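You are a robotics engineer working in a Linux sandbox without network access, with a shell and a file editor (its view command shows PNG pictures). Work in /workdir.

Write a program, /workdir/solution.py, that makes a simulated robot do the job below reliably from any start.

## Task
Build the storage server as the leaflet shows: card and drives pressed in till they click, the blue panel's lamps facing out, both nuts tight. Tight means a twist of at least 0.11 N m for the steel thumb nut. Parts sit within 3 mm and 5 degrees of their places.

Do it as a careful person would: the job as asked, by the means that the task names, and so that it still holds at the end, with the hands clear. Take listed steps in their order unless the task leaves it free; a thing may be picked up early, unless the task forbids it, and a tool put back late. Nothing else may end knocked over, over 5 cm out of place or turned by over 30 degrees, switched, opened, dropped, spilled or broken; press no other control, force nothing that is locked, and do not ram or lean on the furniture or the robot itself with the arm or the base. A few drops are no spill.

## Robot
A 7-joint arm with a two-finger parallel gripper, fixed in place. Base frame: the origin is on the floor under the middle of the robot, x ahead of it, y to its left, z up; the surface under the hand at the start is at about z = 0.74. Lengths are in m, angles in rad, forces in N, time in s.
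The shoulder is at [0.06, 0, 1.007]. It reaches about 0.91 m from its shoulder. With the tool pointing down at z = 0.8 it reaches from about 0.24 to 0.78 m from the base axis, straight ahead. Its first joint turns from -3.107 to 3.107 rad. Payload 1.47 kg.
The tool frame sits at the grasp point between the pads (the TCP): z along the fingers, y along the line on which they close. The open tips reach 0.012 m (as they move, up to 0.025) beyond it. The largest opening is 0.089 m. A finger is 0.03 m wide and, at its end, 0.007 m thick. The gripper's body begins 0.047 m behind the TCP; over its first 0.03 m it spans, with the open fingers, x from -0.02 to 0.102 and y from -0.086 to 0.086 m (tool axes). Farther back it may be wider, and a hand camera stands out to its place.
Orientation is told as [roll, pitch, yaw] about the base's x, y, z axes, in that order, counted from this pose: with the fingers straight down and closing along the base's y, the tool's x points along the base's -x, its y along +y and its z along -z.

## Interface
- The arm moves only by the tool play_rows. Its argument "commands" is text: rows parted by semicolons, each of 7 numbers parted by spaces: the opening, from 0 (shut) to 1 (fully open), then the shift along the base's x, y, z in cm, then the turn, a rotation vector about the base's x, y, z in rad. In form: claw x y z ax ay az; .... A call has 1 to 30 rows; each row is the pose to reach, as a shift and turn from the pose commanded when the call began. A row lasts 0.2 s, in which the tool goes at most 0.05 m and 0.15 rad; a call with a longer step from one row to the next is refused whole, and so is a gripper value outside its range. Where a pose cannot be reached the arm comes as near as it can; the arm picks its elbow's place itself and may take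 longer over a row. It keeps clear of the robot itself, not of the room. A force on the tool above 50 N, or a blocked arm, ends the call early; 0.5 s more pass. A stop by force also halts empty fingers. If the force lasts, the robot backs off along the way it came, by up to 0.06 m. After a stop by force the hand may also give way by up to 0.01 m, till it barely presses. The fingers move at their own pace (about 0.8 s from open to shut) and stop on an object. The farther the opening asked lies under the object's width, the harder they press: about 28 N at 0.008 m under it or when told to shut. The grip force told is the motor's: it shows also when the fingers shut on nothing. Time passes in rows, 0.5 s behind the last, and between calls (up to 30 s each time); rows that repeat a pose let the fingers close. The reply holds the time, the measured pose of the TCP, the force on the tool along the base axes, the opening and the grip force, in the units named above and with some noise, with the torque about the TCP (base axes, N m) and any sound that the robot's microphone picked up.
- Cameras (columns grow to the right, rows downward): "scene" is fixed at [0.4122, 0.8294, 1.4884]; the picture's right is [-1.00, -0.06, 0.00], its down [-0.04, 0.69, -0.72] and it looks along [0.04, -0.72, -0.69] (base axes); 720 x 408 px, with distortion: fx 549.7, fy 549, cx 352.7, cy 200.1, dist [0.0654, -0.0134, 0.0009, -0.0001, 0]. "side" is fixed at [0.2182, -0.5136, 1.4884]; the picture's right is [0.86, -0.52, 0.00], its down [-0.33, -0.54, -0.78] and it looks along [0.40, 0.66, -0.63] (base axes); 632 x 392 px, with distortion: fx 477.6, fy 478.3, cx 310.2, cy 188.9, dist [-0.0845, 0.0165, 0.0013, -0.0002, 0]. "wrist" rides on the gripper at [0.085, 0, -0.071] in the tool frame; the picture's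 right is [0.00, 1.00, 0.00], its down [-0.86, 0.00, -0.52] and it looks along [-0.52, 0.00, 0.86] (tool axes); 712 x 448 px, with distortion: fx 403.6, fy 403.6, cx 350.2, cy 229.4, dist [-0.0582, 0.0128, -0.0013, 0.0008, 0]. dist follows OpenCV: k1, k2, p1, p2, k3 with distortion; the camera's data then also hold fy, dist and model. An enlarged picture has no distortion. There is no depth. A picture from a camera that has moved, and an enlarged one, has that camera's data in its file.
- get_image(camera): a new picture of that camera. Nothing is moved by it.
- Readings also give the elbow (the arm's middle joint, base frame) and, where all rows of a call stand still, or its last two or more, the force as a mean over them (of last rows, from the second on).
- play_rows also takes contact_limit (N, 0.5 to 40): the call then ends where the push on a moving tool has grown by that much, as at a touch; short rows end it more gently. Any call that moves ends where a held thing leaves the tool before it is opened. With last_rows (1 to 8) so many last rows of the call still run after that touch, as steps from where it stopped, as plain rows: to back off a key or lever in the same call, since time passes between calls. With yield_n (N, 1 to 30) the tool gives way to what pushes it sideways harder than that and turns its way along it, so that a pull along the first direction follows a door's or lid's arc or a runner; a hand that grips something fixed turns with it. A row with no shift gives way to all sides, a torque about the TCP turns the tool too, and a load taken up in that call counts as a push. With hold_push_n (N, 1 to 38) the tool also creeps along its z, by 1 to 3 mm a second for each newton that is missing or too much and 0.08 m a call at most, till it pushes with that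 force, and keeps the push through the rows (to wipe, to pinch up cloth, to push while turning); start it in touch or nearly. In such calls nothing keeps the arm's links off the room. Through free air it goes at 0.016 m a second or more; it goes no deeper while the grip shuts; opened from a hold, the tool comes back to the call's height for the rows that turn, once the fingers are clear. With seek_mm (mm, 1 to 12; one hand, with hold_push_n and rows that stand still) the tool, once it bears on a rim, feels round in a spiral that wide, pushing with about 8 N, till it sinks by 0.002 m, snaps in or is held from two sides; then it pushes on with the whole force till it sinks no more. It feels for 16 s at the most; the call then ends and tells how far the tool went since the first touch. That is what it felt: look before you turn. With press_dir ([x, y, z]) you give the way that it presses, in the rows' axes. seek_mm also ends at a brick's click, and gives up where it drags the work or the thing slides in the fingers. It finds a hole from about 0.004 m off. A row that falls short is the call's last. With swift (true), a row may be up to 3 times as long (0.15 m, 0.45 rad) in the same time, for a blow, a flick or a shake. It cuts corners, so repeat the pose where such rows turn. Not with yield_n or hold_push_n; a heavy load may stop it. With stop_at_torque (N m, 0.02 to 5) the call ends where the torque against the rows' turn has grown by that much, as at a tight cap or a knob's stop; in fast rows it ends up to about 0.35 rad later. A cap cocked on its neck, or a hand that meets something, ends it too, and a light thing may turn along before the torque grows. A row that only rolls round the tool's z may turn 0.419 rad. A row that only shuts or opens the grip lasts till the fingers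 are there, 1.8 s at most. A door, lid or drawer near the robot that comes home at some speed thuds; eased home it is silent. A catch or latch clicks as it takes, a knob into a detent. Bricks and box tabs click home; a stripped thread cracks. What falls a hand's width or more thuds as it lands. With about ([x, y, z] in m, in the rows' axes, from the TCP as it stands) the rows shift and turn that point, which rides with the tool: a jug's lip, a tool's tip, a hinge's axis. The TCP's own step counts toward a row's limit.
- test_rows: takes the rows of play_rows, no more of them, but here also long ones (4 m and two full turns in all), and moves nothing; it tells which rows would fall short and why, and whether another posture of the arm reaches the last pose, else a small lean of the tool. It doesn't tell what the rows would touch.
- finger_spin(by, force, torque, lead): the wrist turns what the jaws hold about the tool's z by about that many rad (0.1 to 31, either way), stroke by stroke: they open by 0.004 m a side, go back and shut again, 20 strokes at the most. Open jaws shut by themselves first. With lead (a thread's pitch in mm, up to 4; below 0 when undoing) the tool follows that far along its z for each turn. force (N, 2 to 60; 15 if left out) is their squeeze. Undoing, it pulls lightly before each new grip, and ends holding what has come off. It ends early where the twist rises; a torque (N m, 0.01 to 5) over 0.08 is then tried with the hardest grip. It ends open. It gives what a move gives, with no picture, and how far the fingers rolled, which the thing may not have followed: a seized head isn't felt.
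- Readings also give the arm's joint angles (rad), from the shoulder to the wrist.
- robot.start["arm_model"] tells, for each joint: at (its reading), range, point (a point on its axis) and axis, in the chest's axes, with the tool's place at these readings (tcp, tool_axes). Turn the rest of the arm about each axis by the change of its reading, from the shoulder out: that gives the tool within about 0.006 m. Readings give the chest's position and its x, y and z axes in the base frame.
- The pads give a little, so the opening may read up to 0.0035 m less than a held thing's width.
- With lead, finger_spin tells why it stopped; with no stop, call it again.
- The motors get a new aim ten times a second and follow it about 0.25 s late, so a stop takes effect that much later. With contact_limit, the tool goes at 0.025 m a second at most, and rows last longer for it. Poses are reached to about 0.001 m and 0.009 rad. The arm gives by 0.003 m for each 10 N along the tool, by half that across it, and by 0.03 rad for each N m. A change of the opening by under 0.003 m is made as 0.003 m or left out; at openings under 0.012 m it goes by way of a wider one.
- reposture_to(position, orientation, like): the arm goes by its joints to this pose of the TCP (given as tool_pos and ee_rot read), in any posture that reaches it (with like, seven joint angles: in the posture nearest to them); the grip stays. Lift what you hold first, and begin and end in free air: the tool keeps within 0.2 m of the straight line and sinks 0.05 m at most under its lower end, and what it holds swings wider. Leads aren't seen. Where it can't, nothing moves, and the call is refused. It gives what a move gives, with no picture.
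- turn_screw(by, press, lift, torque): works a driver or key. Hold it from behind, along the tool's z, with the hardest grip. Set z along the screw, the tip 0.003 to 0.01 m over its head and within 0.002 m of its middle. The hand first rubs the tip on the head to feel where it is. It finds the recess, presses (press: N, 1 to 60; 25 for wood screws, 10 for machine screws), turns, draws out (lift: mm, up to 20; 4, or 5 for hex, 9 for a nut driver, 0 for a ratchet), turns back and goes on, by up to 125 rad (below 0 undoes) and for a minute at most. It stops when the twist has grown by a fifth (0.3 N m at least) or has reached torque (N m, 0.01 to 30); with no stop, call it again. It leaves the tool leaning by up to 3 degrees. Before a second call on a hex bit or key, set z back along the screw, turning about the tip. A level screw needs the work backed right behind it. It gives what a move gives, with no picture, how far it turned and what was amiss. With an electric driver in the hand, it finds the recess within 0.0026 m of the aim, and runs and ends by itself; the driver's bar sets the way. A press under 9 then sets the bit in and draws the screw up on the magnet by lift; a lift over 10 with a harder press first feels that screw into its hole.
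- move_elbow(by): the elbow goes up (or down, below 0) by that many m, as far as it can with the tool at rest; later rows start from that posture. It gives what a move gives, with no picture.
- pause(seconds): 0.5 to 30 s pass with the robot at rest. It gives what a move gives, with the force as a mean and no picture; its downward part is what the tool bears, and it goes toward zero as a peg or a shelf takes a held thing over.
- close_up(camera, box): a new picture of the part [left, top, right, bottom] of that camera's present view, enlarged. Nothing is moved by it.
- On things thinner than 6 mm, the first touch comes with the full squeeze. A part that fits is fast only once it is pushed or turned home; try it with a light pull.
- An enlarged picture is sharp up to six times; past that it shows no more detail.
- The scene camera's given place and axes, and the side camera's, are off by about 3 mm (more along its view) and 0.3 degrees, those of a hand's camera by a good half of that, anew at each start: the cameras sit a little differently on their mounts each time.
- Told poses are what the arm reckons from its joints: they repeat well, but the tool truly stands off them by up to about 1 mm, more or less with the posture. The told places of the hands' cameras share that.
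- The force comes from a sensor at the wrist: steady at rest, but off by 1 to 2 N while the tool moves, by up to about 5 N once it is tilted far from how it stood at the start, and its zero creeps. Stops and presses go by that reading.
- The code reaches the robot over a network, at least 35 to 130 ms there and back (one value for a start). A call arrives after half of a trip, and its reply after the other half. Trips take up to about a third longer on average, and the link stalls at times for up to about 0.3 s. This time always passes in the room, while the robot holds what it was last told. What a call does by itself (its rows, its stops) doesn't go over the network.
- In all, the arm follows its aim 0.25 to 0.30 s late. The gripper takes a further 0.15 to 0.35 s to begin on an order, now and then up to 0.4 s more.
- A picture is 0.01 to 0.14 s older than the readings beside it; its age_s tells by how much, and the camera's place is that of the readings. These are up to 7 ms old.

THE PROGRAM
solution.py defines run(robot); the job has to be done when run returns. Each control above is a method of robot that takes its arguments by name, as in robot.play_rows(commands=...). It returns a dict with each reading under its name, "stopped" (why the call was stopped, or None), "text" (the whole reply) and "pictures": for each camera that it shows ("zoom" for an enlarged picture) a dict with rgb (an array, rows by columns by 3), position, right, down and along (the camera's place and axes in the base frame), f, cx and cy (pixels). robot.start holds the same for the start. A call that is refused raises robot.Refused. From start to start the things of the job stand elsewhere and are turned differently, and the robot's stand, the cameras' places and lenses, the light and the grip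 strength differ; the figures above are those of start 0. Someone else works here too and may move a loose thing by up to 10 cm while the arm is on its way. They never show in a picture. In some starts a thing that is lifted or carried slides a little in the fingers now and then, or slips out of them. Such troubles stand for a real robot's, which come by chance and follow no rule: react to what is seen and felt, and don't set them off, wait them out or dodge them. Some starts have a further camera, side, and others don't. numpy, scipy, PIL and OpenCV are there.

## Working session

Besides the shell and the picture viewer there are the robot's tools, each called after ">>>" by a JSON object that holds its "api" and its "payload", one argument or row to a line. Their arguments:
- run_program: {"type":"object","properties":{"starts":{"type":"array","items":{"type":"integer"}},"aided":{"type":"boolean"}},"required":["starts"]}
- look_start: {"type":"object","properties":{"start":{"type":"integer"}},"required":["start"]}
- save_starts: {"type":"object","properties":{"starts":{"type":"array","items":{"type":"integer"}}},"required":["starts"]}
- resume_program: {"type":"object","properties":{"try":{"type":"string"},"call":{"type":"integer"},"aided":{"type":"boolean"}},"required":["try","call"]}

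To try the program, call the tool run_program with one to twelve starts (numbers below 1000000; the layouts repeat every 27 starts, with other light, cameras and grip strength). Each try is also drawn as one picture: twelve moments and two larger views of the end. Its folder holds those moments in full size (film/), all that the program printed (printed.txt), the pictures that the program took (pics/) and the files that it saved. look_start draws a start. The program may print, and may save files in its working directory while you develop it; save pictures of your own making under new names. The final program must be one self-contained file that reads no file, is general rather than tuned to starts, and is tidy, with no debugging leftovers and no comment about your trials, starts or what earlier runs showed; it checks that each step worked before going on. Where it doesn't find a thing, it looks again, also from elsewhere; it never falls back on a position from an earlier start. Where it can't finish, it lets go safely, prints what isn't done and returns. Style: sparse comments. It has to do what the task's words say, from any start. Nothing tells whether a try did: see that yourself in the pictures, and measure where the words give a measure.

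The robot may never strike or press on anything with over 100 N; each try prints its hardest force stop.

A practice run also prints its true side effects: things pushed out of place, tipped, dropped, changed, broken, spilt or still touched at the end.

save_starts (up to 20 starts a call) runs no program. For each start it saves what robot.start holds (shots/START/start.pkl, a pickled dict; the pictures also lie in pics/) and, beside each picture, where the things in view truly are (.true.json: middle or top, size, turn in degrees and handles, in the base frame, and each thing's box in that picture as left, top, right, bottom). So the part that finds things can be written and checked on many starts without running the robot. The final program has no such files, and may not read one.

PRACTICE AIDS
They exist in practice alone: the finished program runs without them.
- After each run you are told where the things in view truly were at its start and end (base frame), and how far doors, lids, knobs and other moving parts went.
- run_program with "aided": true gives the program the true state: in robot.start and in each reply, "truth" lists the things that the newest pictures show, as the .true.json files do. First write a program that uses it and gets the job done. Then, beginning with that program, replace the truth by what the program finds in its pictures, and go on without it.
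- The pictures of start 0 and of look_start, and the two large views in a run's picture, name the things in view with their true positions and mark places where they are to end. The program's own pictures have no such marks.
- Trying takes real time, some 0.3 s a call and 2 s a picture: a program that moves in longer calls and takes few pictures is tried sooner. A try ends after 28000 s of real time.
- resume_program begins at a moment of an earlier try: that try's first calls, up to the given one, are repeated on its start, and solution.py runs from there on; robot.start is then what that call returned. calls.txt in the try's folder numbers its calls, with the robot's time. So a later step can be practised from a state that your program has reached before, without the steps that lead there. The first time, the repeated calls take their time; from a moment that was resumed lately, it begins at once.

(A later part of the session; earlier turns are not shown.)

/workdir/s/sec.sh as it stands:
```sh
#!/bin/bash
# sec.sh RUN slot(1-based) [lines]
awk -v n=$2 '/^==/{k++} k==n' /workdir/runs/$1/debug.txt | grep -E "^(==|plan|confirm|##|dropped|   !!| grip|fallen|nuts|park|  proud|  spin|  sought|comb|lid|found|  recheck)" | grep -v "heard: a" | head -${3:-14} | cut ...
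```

>>> {"api": "run_program", "payload": {
  "starts": [14,12,25,7,11,15,20]
}}

```text
start 14: the program ran to its end; ended at 2199 s after 818 calls; force stops 0; side effects: none; picture: runs/041_start14/film.png
truly, at the start (base frame, m): server frame middle [0.664, 0.158, 0.807], turned -86.0 degrees; server fan middle [0.73, 0.405, 0.788], turned -88.0 degrees; dust screen middle [0.734, 0.311, 0.796], turned -88.0 degrees; drive comb middle [0.38, 0.239, 0.748], turned -81.0 degrees; front panel middle [0.64, -0.076, 0.803], turned -94.0 degrees; vented panel middle [0.677, -0.079, 0.803], turned -94.0 degrees; side panel middle [0.713, -0.082, 0.803], turned -94.0 degrees; side panel middle [0.75, -0.084, 0.803], turned -94.0 degrees; server lid middle [0.512, -0.088, 0.754], turned 179.0 degrees; hard drive middle [0.629, 0.42, 0.798], turned -88.0 degrees; hard drive middle [0.631, 0.376, 0.798], turned -88.0 degrees; hard drive middle [0.633, 0.332, 0.798], turned -88.0 degrees; hard drive middle [0.635, 0.288, 0.798], turned -88.0 degrees; controller card middle [0.538, 0.35, 0.777], turned -88.0 degrees; steel thumb nut middle [0.559, 0.057, 0.747], turned -85.0 degrees; steel thumb nut middle [0.916, -0.06, 0.747], turned 158.0 degrees
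truly, at the end (base frame, m): server frame middle [0.631, 0.158, 0.807], turned -86.0 degrees; server fan middle [0.678, 0.16, 0.792], turned -86.0 degrees; dust screen middle [0.696, 0.162, 0.8], turned -86.0 degrees; drive comb middle [0.625, 0.158, 0.854], turned -86.0 degrees; front panel middle [0.553, 0.152, 0.807], turned -86.0 degrees; vented panel middle [0.709, 0.163, 0.807], turned -86.0 degrees; side panel middle [0.635, 0.098, 0.807], turned -176.0 degrees; side panel middle [0.627, 0.217, 0.807], turned -176.0 degrees; server lid middle [0.631, 0.158, 0.878], turned 94.0 degrees; hard drive middle [0.627, 0.121, 0.806], turned -86.0 degrees; hard drive middle [0.626, 0.145, 0.806], turned -86.0 degrees; hard drive middle [0.624, 0.169, 0.806], turned -86.0 degrees; hard drive middle [0.622, 0.193, 0.806], turned -86.0 degrees; controller card middle [0.568, 0.154, 0.784], turned -86.0 degrees; steel thumb nut middle [0.549, 0.212, 0.874], turned -123.0 degrees; steel thumb nut middle [0.478, -0.054, 0.748], turned 90.0 degrees
the comb slipped out of the fingers
OK comb
the lid slipped out of the fingers
the lid sticks; trying again
OK lid
the nut slipped out of the fingers
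looking for the nut
OK nut
the nut could not be brought to a free spot
the nut slipped out of the fingers
missed the nut
FAILED the nut cannot be taken up as it lies
the server is built
END 15 2199.4

start 12: the program ran to its end; ended at 2025 s after 727 calls; force stops 0; side effects: none; picture: runs/041_start12/film.png
truly, at the start (base frame, m): server frame middle [0.741, 0.057, 0.807], turned 90.0 degrees; server fan middle [0.746, 0.286, 0.788], turned -90.0 degrees; dust screen middle [0.746, 0.192, 0.796], turned -90.0 degrees; drive comb middle [0.624, -0.047, 0.748], turned -174.0 degrees; front panel middle [0.679, -0.231, 0.803], turned -85.0 degrees; vented panel middle [0.716, -0.228, 0.803], turned -85.0 degrees; side panel middle [0.753, -0.224, 0.803], turned -85.0 degrees; side panel middle [0.79, -0.221, 0.803], turned -85.0 degrees; server lid middle [0.485, -0.134, 0.754], turned 2.0 degrees; hard drive middle [0.646, 0.304, 0.798], turned -90.0 degrees; hard drive middle [0.646, 0.26, 0.798], turned -90.0 degrees; hard drive middle [0.646, 0.216, 0.798], turned -90.0 degrees; hard drive middle [0.646, 0.172, 0.798], turned -90.0 degrees; controller card middle [0.552, 0.238, 0.777], turned -90.0 degrees; steel thumb nut middle [0.598, 0.109, 0.747], turned -118.0 degrees; steel thumb nut middle [0.629, 0.028, 0.747], turned -121.0 degrees
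truly, at the end (base frame, m): server frame middle [0.648, 0.056, 0.807], turned 90.0 degrees; server fan middle [0.601, 0.056, 0.792], turned 90.0 degrees; dust screen middle [0.582, 0.056, 0.8], turned 90.0 degrees; drive comb middle [0.653, 0.056, 0.854], turned 90.0 degrees; front panel middle [0.726, 0.056, 0.807], turned 90.0 degrees; vented panel middle [0.57, 0.057, 0.807], turned 90.0 degrees; side panel middle [0.648, 0.116, 0.807], turned 0.0 degrees; side panel middle [0.648, -0.004, 0.807], turned 180.0 degrees; server lid middle [0.648, 0.057, 0.878], turned 90.0 degrees; hard drive middle [0.654, 0.092, 0.806], turned 90.0 degrees; hard drive middle [0.654, 0.068, 0.806], turned 90.0 degrees; hard drive middle [0.654, 0.044, 0.806], turned 90.0 degrees; hard drive middle [0.654, 0.02, 0.806], turned 90.0 degrees; controller card middle [0.711, 0.056, 0.784], turned 90.0 degrees; steel thumb nut middle [0.57, 0.116, 0.874], turned -4.0 degrees; steel thumb nut middle [0.726, -0.004, 0.874], turned 61.0 degrees
looking for the nut
the drive sticks; trying again
the drive sticks; trying again
the comb slipped out of the fingers
OK comb
the lid slipped out of the fingers
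OK lid
the nut slipped out of the fingers
OK nut
the nut slipped out of the fingers
OK nut
the server is built
END 15 2025.2

start 25: the program ran to its end; ended at 1745 s after 653 calls; force stops 0; side effects: none; picture: runs/041_start25/film.png
truly, at the start (base frame, m): server frame middle [0.214, -0.595, 0.807], turned 180.0 degrees; server fan middle [0.466, -0.661, 0.788], turned -178.0 degrees; dust screen middle [0.372, -0.664, 0.796], turned -178.0 degrees; drive comb middle [0.399, -0.371, 0.748], turned 49.0 degrees; front panel middle [-0.015, -0.612, 0.803], turned 180.0 degrees; vented panel middle [-0.015, -0.649, 0.803], turned 180.0 degrees; side panel middle [-0.015, -0.686, 0.803], turned -180.0 degrees; side panel middle [-0.015, -0.723, 0.803], turned 180.0 degrees; server lid middle [-0.035, -0.456, 0.754], turned -89.0 degrees; hard drive middle [0.482, -0.561, 0.798], turned -178.0 degrees; hard drive middle [0.438, -0.562, 0.798], turned -178.0 degrees; hard drive middle [0.394, -0.563, 0.798], turned -178.0 degrees; hard drive middle [0.35, -0.564, 0.798], turned -178.0 degrees; controller card middle [0.414, -0.469, 0.777], turned -178.0 degrees; steel thumb nut middle [0.103, -0.506, 0.747], turned 141.0 degrees; steel thumb nut middle [0.082, -0.322, 0.747], turned 173.0 degrees
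truly, at the end (base frame, m): server frame middle [0.215, -0.572, 0.807], turned 179.0 degrees; server fan middle [0.215, -0.619, 0.792], turned 179.0 degrees; dust screen middle [0.215, -0.638, 0.8], turned 179.0 degrees; drive comb middle [0.216, -0.566, 0.854], turned 0.0 degrees; front panel middle [0.217, -0.494, 0.807], turned 179.0 degrees; vented panel middle [0.215, -0.65, 0.807], turned 179.0 degrees; side panel middle [0.155, -0.571, 0.807], turned 89.0 degrees; side panel middle [0.276, -0.572, 0.807], turned 89.0 degrees; server lid middle [0.216, -0.573, 0.878], turned -1.0 degrees; hard drive middle [0.179, -0.566, 0.806], turned 179.0 degrees; hard drive middle [0.203, -0.566, 0.806], turned 179.0 degrees; hard drive middle [0.227, -0.566, 0.806], turned 179.0 degrees; hard drive middle [0.251, -0.566, 0.806], turned 179.0 degrees; controller card middle [0.216, -0.509, 0.784], turned 179.0 degrees; steel thumb nut middle [0.155, -0.649, 0.874], turned -120.0 degrees; steel thumb nut middle [0.276, -0.495, 0.874], turned -100.0 degrees
the comb slipped out of the fingers
OK comb
the lid slipped out of the fingers
the lid slipped out of the fingers
OK lid
the nut slipped out of the fingers
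OK nut
the nut slipped out of the fingers
OK nut
the server is built
END 15 1744.7

start 7: the program ran to its end; ended at 1704 s after 652 calls; force stops 0; side effects: none; picture: runs/041_start7/film.png
truly, at the start (base frame, m): server frame middle [0.667, 0.038, 0.807], turned -76.0 degrees; server fan middle [0.744, 0.309, 0.788], turned -92.0 degrees; dust screen middle [0.74, 0.215, 0.796], turned -92.0 degrees; drive comb middle [0.478, 0.257, 0.748], turned 84.0 degrees; front panel middle [0.705, -0.165, 0.803], turned -89.0 degrees; vented panel middle [0.742, -0.164, 0.803], turned -89.0 degrees; side panel middle [0.779, -0.163, 0.803], turned -89.0 degrees; side panel middle [0.816, -0.162, 0.803], turned -89.0 degrees; server lid middle [0.577, -0.171, 0.754], turned 6.0 degrees; hard drive middle [0.645, 0.331, 0.798], turned -92.0 degrees; hard drive middle [0.643, 0.287, 0.798], turned -92.0 degrees; hard drive middle [0.641, 0.244, 0.798], turned -92.0 degrees; hard drive middle [0.639, 0.2, 0.798], turned -92.0 degrees; controller card middle [0.548, 0.269, 0.777], turned -92.0 degrees; steel thumb nut middle [0.54, 0.025, 0.747], turned -170.0 degrees; steel thumb nut middle [0.452, 0.072, 0.747], turned -147.0 degrees
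truly, at the end (base frame, m): server frame middle [0.65, 0.04, 0.807], turned -76.0 degrees; server fan middle [0.695, 0.051, 0.792], turned -76.0 degrees; dust screen middle [0.713, 0.056, 0.8], turned -76.0 degrees; drive comb middle [0.644, 0.039, 0.854], turned -76.0 degrees; front panel middle [0.574, 0.021, 0.807], turned -76.0 degrees; vented panel middle [0.725, 0.059, 0.807], turned -76.0 degrees; side panel middle [0.665, -0.018, 0.807], turned -166.0 degrees; side panel middle [0.636, 0.098, 0.807], turned -166.0 degrees; server lid middle [0.65, 0.039, 0.878], turned 104.0 degrees; hard drive middle [0.653, 0.004, 0.806], turned -76.0 degrees; hard drive middle [0.647, 0.027, 0.806], turned -76.0 degrees; hard drive middle [0.641, 0.05, 0.806], turned -76.0 degrees; hard drive middle [0.635, 0.074, 0.806], turned -76.0 degrees; controller card middle [0.589, 0.025, 0.784], turned -76.0 degrees; steel thumb nut middle [0.74, 0.001, 0.874], turned -70.0 degrees; steel thumb nut middle [0.559, 0.079, 0.874], turned 140.0 degrees
looking for the comb
the comb slipped out of the fingers
OK comb
the lid slipped out of the fingers
OK lid
the nut slipped out of the fingers
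OK nut
the nut slipped out of the fingers
OK nut
the server is built
END 15 1704.0

start 11: the program ran to its end; ended at 1878 s after 691 calls; force stops 0; side effects: none; picture: runs/041_start11/film.png
truly, at the start (base frame, m): server frame middle [0.628, 0.126, 0.807], turned -100.0 degrees; server fan middle [0.657, 0.416, 0.788], turned -76.0 degrees; dust screen middle [0.679, 0.325, 0.796], turned -76.0 degrees; drive comb middle [0.416, 0.02, 0.748], turned 112.0 degrees; front panel middle [0.662, -0.065, 0.803], turned -90.0 degrees; vented panel middle [0.699, -0.065, 0.803], turned -90.0 degrees; side panel middle [0.736, -0.065, 0.803], turned -90.0 degrees; side panel middle [0.773, -0.065, 0.803], turned -90.0 degrees; server lid middle [0.55, -0.065, 0.754], turned 0.0 degrees; hard drive middle [0.555, 0.411, 0.798], turned -76.0 degrees; hard drive middle [0.566, 0.368, 0.798], turned -76.0 degrees; hard drive middle [0.576, 0.325, 0.798], turned -76.0 degrees; hard drive middle [0.587, 0.283, 0.798], turned -76.0 degrees; controller card middle [0.48, 0.325, 0.777], turned -76.0 degrees; steel thumb nut middle [0.759, 0.142, 0.747], turned 159.0 degrees; steel thumb nut middle [0.501, 0.144, 0.747], turned 97.0 degrees
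truly, at the end (base frame, m): server frame middle [0.628, 0.126, 0.807], turned -99.0 degrees; server fan middle [0.673, 0.118, 0.792], turned -99.0 degrees; dust screen middle [0.692, 0.116, 0.8], turned -99.0 degrees; drive comb middle [0.622, 0.128, 0.854], turned 81.0 degrees; front panel middle [0.551, 0.14, 0.807], turned -99.0 degrees; vented panel middle [0.704, 0.114, 0.807], turned -99.0 degrees; side panel middle [0.617, 0.067, 0.807], turned 171.0 degrees; side panel middle [0.638, 0.186, 0.807], turned 171.0 degrees; server lid middle [0.628, 0.127, 0.878], turned -99.0 degrees; hard drive middle [0.616, 0.092, 0.806], turned -99.0 degrees; hard drive middle [0.62, 0.115, 0.806], turned -99.0 degrees; hard drive middle [0.624, 0.139, 0.806], turned -99.0 degrees; hard drive middle [0.627, 0.163, 0.806], turned -99.0 degrees; controller card middle [0.566, 0.137, 0.784], turned -99.0 degrees; steel thumb nut middle [0.56, 0.198, 0.874], turned -36.0 degrees; steel thumb nut middle [0.695, 0.054, 0.874], turned 70.0 degrees
the comb slipped out of the fingers
looking for the comb
OK comb
the lid slipped out of the fingers
OK lid
the nut slipped out of the fingers
OK nut
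the nut slipped out of the fingers
the nut slipped out of the fingers
the nut slipped out of the fingers
OK nut
the server is built
END 15 1877.5

start 15: the program ran to its end; ended at 1427 s after 548 calls; force stops 0; side effects: none; picture: runs/041_start15/film.png
truly, at the start (base frame, m): server frame middle [0.598, 0.158, 0.807], turned -95.0 degrees; server fan middle [0.73, 0.421, 0.788], turned -89.0 degrees; dust screen middle [0.732, 0.327, 0.796], turned -89.0 degrees; drive comb middle [0.355, 0.104, 0.748], turned -49.0 degrees; front panel middle [0.624, -0.068, 0.803], turned -95.0 degrees; vented panel middle [0.661, -0.071, 0.803], turned -95.0 degrees; side panel middle [0.698, -0.074, 0.803], turned -95.0 degrees; side panel middle [0.735, -0.078, 0.803], turned -95.0 degrees; server lid middle [0.435, -0.066, 0.754], turned 95.0 degrees; hard drive middle [0.63, 0.438, 0.798], turned -89.0 degrees; hard drive middle [0.631, 0.394, 0.798], turned -89.0 degrees; hard drive middle [0.631, 0.35, 0.798], turned -89.0 degrees; hard drive middle [0.632, 0.306, 0.798], turned -89.0 degrees; controller card middle [0.537, 0.371, 0.777], turned -89.0 degrees; steel thumb nut middle [0.448, 0.045, 0.747], turned -62.0 degrees; steel thumb nut middle [0.71, 0.054, 0.747], turned 58.0 degrees
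truly, at the end (base frame, m): server frame middle [0.598, 0.158, 0.807], turned -95.0 degrees; server fan middle [0.645, 0.154, 0.792], turned -94.0 degrees; dust screen middle [0.663, 0.153, 0.8], turned -95.0 degrees; drive comb middle [0.591, 0.158, 0.854], turned 85.0 degrees; front panel middle [0.52, 0.163, 0.807], turned -94.0 degrees; vented panel middle [0.675, 0.152, 0.807], turned -94.0 degrees; side panel middle [0.593, 0.098, 0.807], turned 175.0 degrees; side panel middle [0.603, 0.218, 0.807], turned 176.0 degrees; server lid middle [0.597, 0.158, 0.878], turned 86.0 degrees; hard drive middle [0.589, 0.122, 0.806], turned -95.0 degrees; hard drive middle [0.591, 0.146, 0.806], turned -95.0 degrees; hard drive middle [0.593, 0.17, 0.806], turned -95.0 degrees; hard drive middle [0.595, 0.194, 0.806], turned -94.0 degrees; controller card middle [0.535, 0.163, 0.784], turned -94.0 degrees; steel thumb nut middle [0.525, 0.224, 0.874], turned 128.0 degrees; steel thumb nut middle [0.671, 0.092, 0.874], turned 137.0 degrees
the comb slipped out of the fingers
OK comb
the lid slipped out of the fingers
OK lid
the nut slipped out of the fingers
OK nut
the nut slipped out of the fingers
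OK nut
the server is built
END 15 1427.0

start 20: the program ran to its end; ended at 1725 s after 641 calls; force stops 0; side effects: none; picture: runs/041_start20/film.png
truly, at the start (base frame, m): server frame middle [0.209, -0.576, 0.807], turned 173.0 degrees; server fan middle [0.466, -0.677, 0.788], turned -176.0 degrees; dust screen middle [0.372, -0.684, 0.796], turned -176.0 degrees; drive comb middle [0.314, -0.356, 0.748], turned 154.0 degrees; front panel middle [-0.015, -0.612, 0.803], turned -180.0 degrees; vented panel middle [-0.015, -0.649, 0.803], turned -180.0 degrees; side panel middle [-0.015, -0.686, 0.803], turned -180.0 degrees; side panel middle [-0.015, -0.723, 0.803], turned -180.0 degrees; server lid middle [0.013, -0.468, 0.754], turned -96.0 degrees; hard drive middle [0.477, -0.576, 0.798], turned -176.0 degrees; hard drive middle [0.433, -0.579, 0.798], turned -176.0 degrees; hard drive middle [0.389, -0.583, 0.798], turned -176.0 degrees; hard drive middle [0.345, -0.586, 0.798], turned -176.0 degrees; controller card middle [0.404, -0.488, 0.777], turned -176.0 degrees; steel thumb nut middle [0.135, -0.406, 0.747], turned -170.0 degrees; steel thumb nut middle [0.099, -0.627, 0.747], turned -145.0 degrees
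truly, at the end (base frame, m): server frame middle [0.209, -0.576, 0.807], turned 173.0 degrees; server fan middle [0.204, -0.623, 0.792], turned 173.0 degrees; dust screen middle [0.201, -0.641, 0.8], turned 173.0 degrees; drive comb middle [0.209, -0.57, 0.854], turned 173.0 degrees; front panel middle [0.219, -0.498, 0.807], turned 174.0 degrees; vented panel middle [0.201, -0.653, 0.807], turned 173.0 degrees; side panel middle [0.15, -0.569, 0.807], turned 83.0 degrees; side panel middle [0.268, -0.583, 0.807], turned 83.0 degrees; server lid middle [0.209, -0.576, 0.878], turned 173.0 degrees; hard drive middle [0.174, -0.566, 0.806], turned 173.0 degrees; hard drive middle [0.198, -0.568, 0.806], turned 173.0 degrees; hard drive middle [0.222, -0.571, 0.806], turned 173.0 degrees; hard drive middle [0.245, -0.574, 0.806], turned 173.0 degrees; controller card middle [0.216, -0.513, 0.784], turned 173.0 degrees; steel thumb nut middle [0.278, -0.505, 0.874], turned -81.0 degrees; steel thumb nut middle [0.14, -0.646, 0.874], turned -150.0 degrees
the comb slipped out of the fingers
OK comb
the lid slipped out of the fingers
OK lid
the nut slipped out of the fingers
OK nut
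the nut slipped out of the fingers
OK nut
the server is built
END 15 1725.2
```

```bash
cd /workdir; ls; ls s; wc -l s/*.py; s/sec.sh 041_start14 15 60 220
```

```text
pics
runs
s
shots
solution.py
start0
w
a_geom.py
at.py
b_arm.py
c_shapes.py
combT.pkl
d_vision.py
dr.py
drops.txt
e2_fallen.py
e_search.py
ed.py
f2_regrasp.py
f_plan.py
g_build.py
m1.png
mk.py
o1.txt
o2.txt
off.py
old
res0.pkl
res1.pkl
resume.txt
sec.sh
t1.py
t10.py
t11.py
t12.py
t13.py
t13b.py
t14.py
t15.py
t16.py
t17.py
t18.py
t19.py
t2.py
t20.py
t21.py
t22.py
t23.py
t24.py
t25.py
t26.py
t3.py
t4.py
t5.py
t6.py
t7.py
t8.py
t9.py
x_collect.py
x_drop.py
x_drop2.py
x_hand.py
x_push.py
x_rec.py
x_resume.py
x_seek.py
x_small.py
x_test.py
z_debug.py
   116 s/a_geom.py
     4 s/at.py
   109 s/b_arm.py
   214 s/c_shapes.py
   201 s/d_vision.py
    11 s/dr.py
   197 s/e2_fallen.py
   130 s/e_search.py
     5 s/ed.py
   133 s/f2_regrasp.py
   213 s/f_plan.py
   736 s/g_build.py
     5 s/mk.py
    41 s/off.py
    19 s/t1.py
    25 s/t10.py
     7 s/t11.py
    10 s/t12.py
    20 s/t13.py
    14 s/t13b.py
    11 s/t14.py
    14 s/t15.py
    17 s/t16.py
    21 s/t17.py
     7 s/t18.py
    12 s/t19.py
    12 s/t2.py
    20 s/t20.py
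    13 s/t21.py
    19 s/t22.py
    21 s/t23.py
    24 s/t24.py
    27 s/t25.py
    16 s/t26.py
    19 s/t3.py
    22 s/t4.py
    15 s/t5.py
    34 s/t6.py
    13 s/t7.py
    20 s/t8.py
    12 s/t9.py
    19 s/x_collect.py
    30 s/x_drop.py
    32 s/x_drop2.py
    16 s/x_hand.py
     7 s/x_push.py
    39 s/x_rec.py
    23 s/x_resume.py
     5 s/x_seek.py
    19 s/x_small.py
     7 s/x_test.py
    25 s/z_debug.py
  2801 total
== nut 1629.6
## move stopped [876. -49. 829.] [877. -49. 798.]
 grip nut 17.6 28.0 [ 0.9 -0.6 -0.6] [-1. -1. -4.] [2.7 0.3 0.8] slack 10 [ 0.58 -0.54]
park nut [ 686. -194.]
## move stopped [ 682. -202.  842.] [ 681. -202.  796.]
## the nut could not be brought to a free spot
## swing [ 592. -153. 1029.] [ 675. -212.  823.]
fallen nut [ 686. -194.  739.] [(0.43, ([ 623., -191.,  748.])), (0.28, ([ 427., -455.,  749.])), (0.28, ([ 515., -390.,  751.]))]
confirm 0.43 [-1.    0.05  0.03] [ 628.2 -195.4  748.2]
plan 59 20.0 tool [-0.09  0.47 -0.88] (([ -0. ,  -0.5,   0.9, 747.3]), [[0.43, -0.75, -0.5], [467.68, -35.52, 765.68]])
 grip nut 19.6 27.6 [ 0.2 -0.3 -0.8] [ 2. -4. -6.] [0.  0.8 0.8] slack 43 [-0.18  0.65]
fallen nut [478. -54. 739.] [(0.62, ([476., -54., 739.])), (0.0, ([561., 128., 751.])), (0.0, ([557., 194., 751.]))]
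confirm 0.6 [ 0.07 -0.03  1.  ] [475.7 -54.6 746.9]
## swing [ 526. -193. 1029.] [ 405. -142.  946.]
 grip nut 16.7 27.8 [-0.6 -0.1 -0.3] [-0. -4. -1.] [0.9 0.4 0.5] slack 303 [0.23 1.79]
dropped nut row 9 of 27
## the nut slipped out of the fingers
fallen nut [534. -15. 739.] [(0.35, ([633.,  67., 748.])), (0.18, ([ 690., -281.,  753.])), (0.0, ([562., 125., 751.]))]
confirm 0.47 [-1.    0.03 -0.02] [640.2  62.6 747.8]
plan 64 14.0 tool [ 0.2   0.46 -0.87] (([ -1. ,   0. ,   0. , 748.2]), [[0.0, 0.5, -0.87], [478.13, -57.55, 770.31]])
 grip nut 14.1 27.9 [-0.8  0.1  0.2] [ 2.  5. -1.] [0.6 1.2 1.1] slack 187 [0.1  1.23]
fallen nut [478. -54. 739.] [(0.48, ([549., 194., 759.])), (0.45, ([486., -55., 748.])), (0.0, ([561., 128., 751.]))]
confirm 0.3 [-0.92  0.23  0.32] [551.7 193.7 759. ]
confirm 0.41 [-1.    0.08  0.04] [479.3 -54.3 745.8]
plan 45 18 tool [ 0.85 -0.01 -0.53] (([  0. ,   0. ,   1. , 742.5]), [[-0.43, 0.25, -0.87], [495.3, -63.83, 769.61]])
   !! 2039.6 ['out of reach, approached as far as the arm can: row 4 (row 4: joint 7 at its end (1 is at the shoulder); short by 0.007 m and 0.0 rad)'] [426. -53. 788.] w 25.5
## missed the nut
   !! 2040.6 ["out of reach, approached as far as the arm can: row 2 (row 2: the arm would meet the robot's body; short by 0.021 m and 0.0 rad)"] [406. -53. 802.] w 25.5
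## swing [ 645. -139. 1029.] [406. -53. 802.]
fallen nut [479. -54. 739.] [(0.47, ([486., -54., 748.])), (0.21, ([ 682., -273.,  748.])), (0.0, ([561., 128., 751.]))]
confirm 0.41 [-0.99  0.11 -0.03] [479.6 -54.1 748.4]
plan 60 14.0 tool [ 0.03 -0.17 -0.98] (([ -1. ,   0.1,   0. , 748.1]), [[-0.0, -0.17, -0.98], [478.13, -58.63, 767.92]])
 grip nut 14.1 27.8 [ 0.1 -0.3 -0.7] [ 1.  1. -0.] [1.3 0.4 1. ] slack 308 [-0.17 -1.37]
fallen nut [478. -54. 739.] [(0.49, ([549., 195., 759.])), (0.47, ([486., -55., 748.])), (0.0, ([561., 128., 751.]))]
confirm 0.56 [-1.   -0.    0.07] [555.7 196.5 757.7]
## FAILED the nut cannot be taken up as it lies
## the server is built
## END 15 2199.4
```

```bash
cd /workdir/s; cat a_geom.py b_arm.py
```

```text
"""Builds the storage server. Lengths are in mm and poses are 4 x 4 matrices in the base frame."""
import itertools
from typing import NamedTuple

import cv2
import numpy as np
from scipy.spatial.transform import Rotation

UP = np.array([0.0, 0.0, 1.0])
DOWN = np.diag([-1.0, 1.0, -1.0, 1.0])
SHOULDER = np.array([60.0, 0.0, 1007.0])
inv, norm, rad = np.linalg.inv, np.linalg.norm, np.radians


class Trouble(Exception):
    pass


class Astray(Trouble):
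    """A part is not where it should be, and may lie any way up."""

    def __init__(self, thing, reason):
        super().__init__('the %s %s' % (thing.kind, reason))
        self.thing = thing


# ---------------------------------------------------------------- geometry

def pose(x=0.0, y=0.0, z=0.0, yaw=0.0):
    c, s = np.cos(yaw), np.sin(yaw)
    return np.array([[c, -s, 0, x], [s, c, 0, y], [0, 0, 1, z], [0, 0, 0, 1]], float)


def turn(vector):
    T = np.eye(4)
    T[:3, :3] = Rotation.from_rotvec(vector).as_matrix()
    return T


def rotvec(T):
    return Rotation.from_matrix(T[:3, :3]).as_rotvec()


def apply(T, points):
    return np.asarray(points, float) @ T[:3, :3].T + T[:3, 3]


def unit(v):
    return v / np.maximum(norm(v, axis=-1, keepdims=True), 1e-9)


def raised(T, dz):
    return pose(z=dz) @ T


def turned_about(T, point, vector):
    return pose(*point) @ turn(vector) @ pose(*-np.asarray(point, float)) @ T


def blend(A, B, f):
    T = turn(f * rotvec(B @ inv(A))) @ A
    T[:3, 3] = A[:3, 3] + f * (B[:3, 3] - A[:3, 3])
    return T


def wrap(angle):
    return (angle + np.pi) % (2 * np.pi) - np.pi


def yaw_of(T):
    return np.arctan2(-T[0, 1], T[1, 1])


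def bearing(p):
    return np.arctan2(p[1] - SHOULDER[1], p[0] - SHOULDER[0])


def radius(p):
    return np.hypot(p[0] - SHOULDER[0], p[1] - SHOULDER[1])


def polar(r, az, z):
    return np.array([SHOULDER[0] + r * np.cos(az), SHOULDER[1] + r * np.sin(az), z])


def outward(az):
    """Axis about which the fingers swing away from the robot."""
    return np.array([np.sin(az), -np.cos(az), 0.0])


def slack(T):
    """How far the arm is from being stretched straight with the tool at T."""
    wrist = T[:3, 3] - 247 * T[:3, 2] - SHOULDER
    across = wrist - T[:3, 2] * (wrist @ T[:3, 2])
    return 645 - norm(wrist - 76 * across / norm(across))


def tilt_and_spin(T):
    """The tool's tilt from straight down, and its spin counted from the last joint's dead spot."""
    axis = np.cross(-UP, T[:3, 2])
    tilt = axis / max(norm(axis), 1e-9) * np.arctan2(norm(axis), -T[2, 2])
    return tilt, (yaw_of(turn(-tilt) @ T) - bearing(T[:3, 3])) % (2 * np.pi)


def spin_room(T):
    return np.pi - abs(tilt_and_spin(T)[1] - np.pi)


def leaned(T, pivot, margin=5):
    """T, swung outward about the pivot as far as the reach makes necessary."""
    for angle in np.arange(0, 1.0, 0.02):
        Q = turned_about(T, pivot, angle * outward(bearing(pivot)))
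        if slack(Q) > margin:
            break
    return Q


# ---------------------------------------------------------------- the arm

class Arm:
    """Keeps the commanded pose (aim) apart from the measured one (at)."""

    def __init__(self, robot):
        self.robot = robot
        self.read(robot.start)
        self.aim, self.opening = self.at, self.width

    def read(self, reply):
        self.reply, self.text = reply, reply.get('text', '')
        self.at = pose(*1000 * np.array(reply['tool_pos']))
        self.at[:3, :3] = Rotation.from_euler('xyz', reply['ee_rot']).as_matrix() @ DOWN[:3, :3]
        self.width, self.force = 1000 * reply['width'], np.array(reply['force'], float)
        self.wrench = np.r_[self.force, 1000 * np.array(reply['moment'])]

    def play(self, path, **options):
        """Runs along the poses; False if the arm stopped on the way."""
        for first in range(0, len(path), 30):
            part, claw = path[first:first + 30], np.clip(self.opening / 89, 0, 1)
            rows = [(claw, *(T[:3, 3] - self.aim[:3, 3]) / 10, *rotvec(T @ inv(self.aim))) for T in part]
            self.read(self.robot.play_rows(
                commands=';'.join(' '.join('%.5f' % v for v in row) for row in rows), **options))
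            DEBUG_TEXT(self)
            if 'on the row' in self.text:
                way = part[-1][:3, 3] - self.aim[:3, 3]
                self.aim = blend(self.aim, part[-1], (self.at - self.aim)[:3, 3] @ way / max(way @ way, 1e-9))
                return False
            if self.reply['stopped'] or 'short' in self.text or 'left the tool' in self.text:
                self.aim = self.at
                return False
            self.aim = part[-1]
        return True

    def line(self, T, step=40.0, rest=0, **options):
        start, way = self.aim, T[:3, 3] - self.aim[:3, 3]
        n = max(1, int(np.ceil(max(norm(way) / step, norm(rotvec(T @ inv(start))) / 0.14))))
        return self.play([blend(start, T, k / n) for k in range(1, n + 1)] + [T] * rest, **options)

    def grip(self, opening):
        self.opening = opening
        self.play([self.aim] * 3)

    def travel(self, goal, floor, tip=(0, 0, 25)):
        """Goes up, over and gently down, with the point tip (tool frame) no lower than floor on the way over."""
        def state(T):
            p, (tilt, spin) = apply(T, tip), tilt_and_spin(T)
            return np.array([*p, *tilt[:2], spin + wrap(bearing(T[:3, 3]) - bearing(p))])

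        def tool(s):
            T = turn([s[3], s[4], 0]) @ pose(yaw=s[5] + bearing(s)) @ DOWN
            return leaned(pose(*s[:3]) @ T @ pose(*-np.array(tip, float)), s[:3], min(5, slack(goal) - 1))

        a, b = state(self.aim), state(goal)
        stops = [a, np.r_[a[:2], max(a[2], floor), a[3:]], np.r_[b[:2], max(b[2], floor), b[3:]], b]
        path, ends = [self.aim], []
        for u, v in zip(stops, stops[1:]):
            n = int(np.ceil(max(norm(v[:3] - u[:3]) / 30, norm(v[3:] - u[3:]) / 0.11)))
            for T in [tool(u + (v - u) * k / n) for k in range(1, n + 1)] + [tool(v)] * (n > 0):
                last = path[-1]
                m = max(1, int(np.ceil(max(norm(T[:3, 3] - last[:3, 3]) / 48, norm(rotvec(T @ inv(last))) / 0.145))))
                path += [blend(last, T, k / m) for k in range(1, m + 1)]
            ends.append(len(path))
        if b[2] > floor - 3:
            return self.play(path[1:] + [goal])
        return self.play(path[1:ends[1]]) and self.play(path[ends[1]:] + [goal], contact_limit=7)

    def unfold(self, T):
        """Takes the posture with the elbow straight up, at T."""
        euler = Rotation.from_matrix((T @ DOWN)[:3, :3]).as_euler('xyz')
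        like = [bearing(T[:3, 3]), 0, 0, 1.8, 0, 1.5, np.pi - tilt_and_spin(T)[1]]
        self.read(self.robot.reposture_to(position=list(T[:3, 3] / 1000), orientation=list(euler), like=like))
        self.aim = T

    def settle(self, T, point=(0, 0, 0)):
        """Goes to T; returns the shift that makes up for the tool's remaining lean at that point of it."""
        self.line(T, rest=1, contact_limit=6)
        off, lean = (self.at - self.aim)[:3, 3], rotvec(self.at @ inv(self.aim))
        # errors below the arm's smallest step cannot be corrected
        self.aim = turned_about(self.aim, self.aim[:3, 3], 0.7 * lean * (np.abs(lean) > 0.006))
        self.aim = pose(*0.7 * off * (np.abs(off) > 0.6)) @ self.aim
        if np.abs(lean).max() > 0.006:
            self.line(T, rest=1, contact_limit=6)
        return pose(*((T - self.at)[:2, :3] @ point))

    def relax(self):
        """Takes the strain out of the arm while it touches something."""
        for _ in range(2):
            self.line(self.at, rest=1)

    def press(self, most):
        """Bears straight down, harder and harder, till a click is heard or the force is most."""
        start, zero, depth = self.aim, self.force, self.at[2, 3]
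        clicked = False
        while not clicked and self.force[2] - zero[2] < most and depth - self.at[2, 3] < 14 and start[2, 3] - self.aim[2, 3] < 45:
            push = self.force - zero
            step = np.r_[np.clip(0.12 * push[:2], -1, 1), -np.clip((most + 1 - push[2]) / 2, 1.5, 4)]
            if not self.line(pose(*step) @ self.aim, rest=2):
                break
            clicked = self.clicked()
            DEBUG('   press', np.round(self.force - zero, 1), np.round(self.aim[:3, 3] - start[:3, 3], 1), np.round(self.at[:3, 3] - start[:3, 3], 1), clicked)
        self.line(raised(start, self.at[2, 3] - start[2, 3]), step=6, rest=1)
        return clicked or self.clicked()

    def clicked(self):
        return any('snap' in line or 'click' in line for line in self.text.split('\n') if line.startswith('heard'))
```

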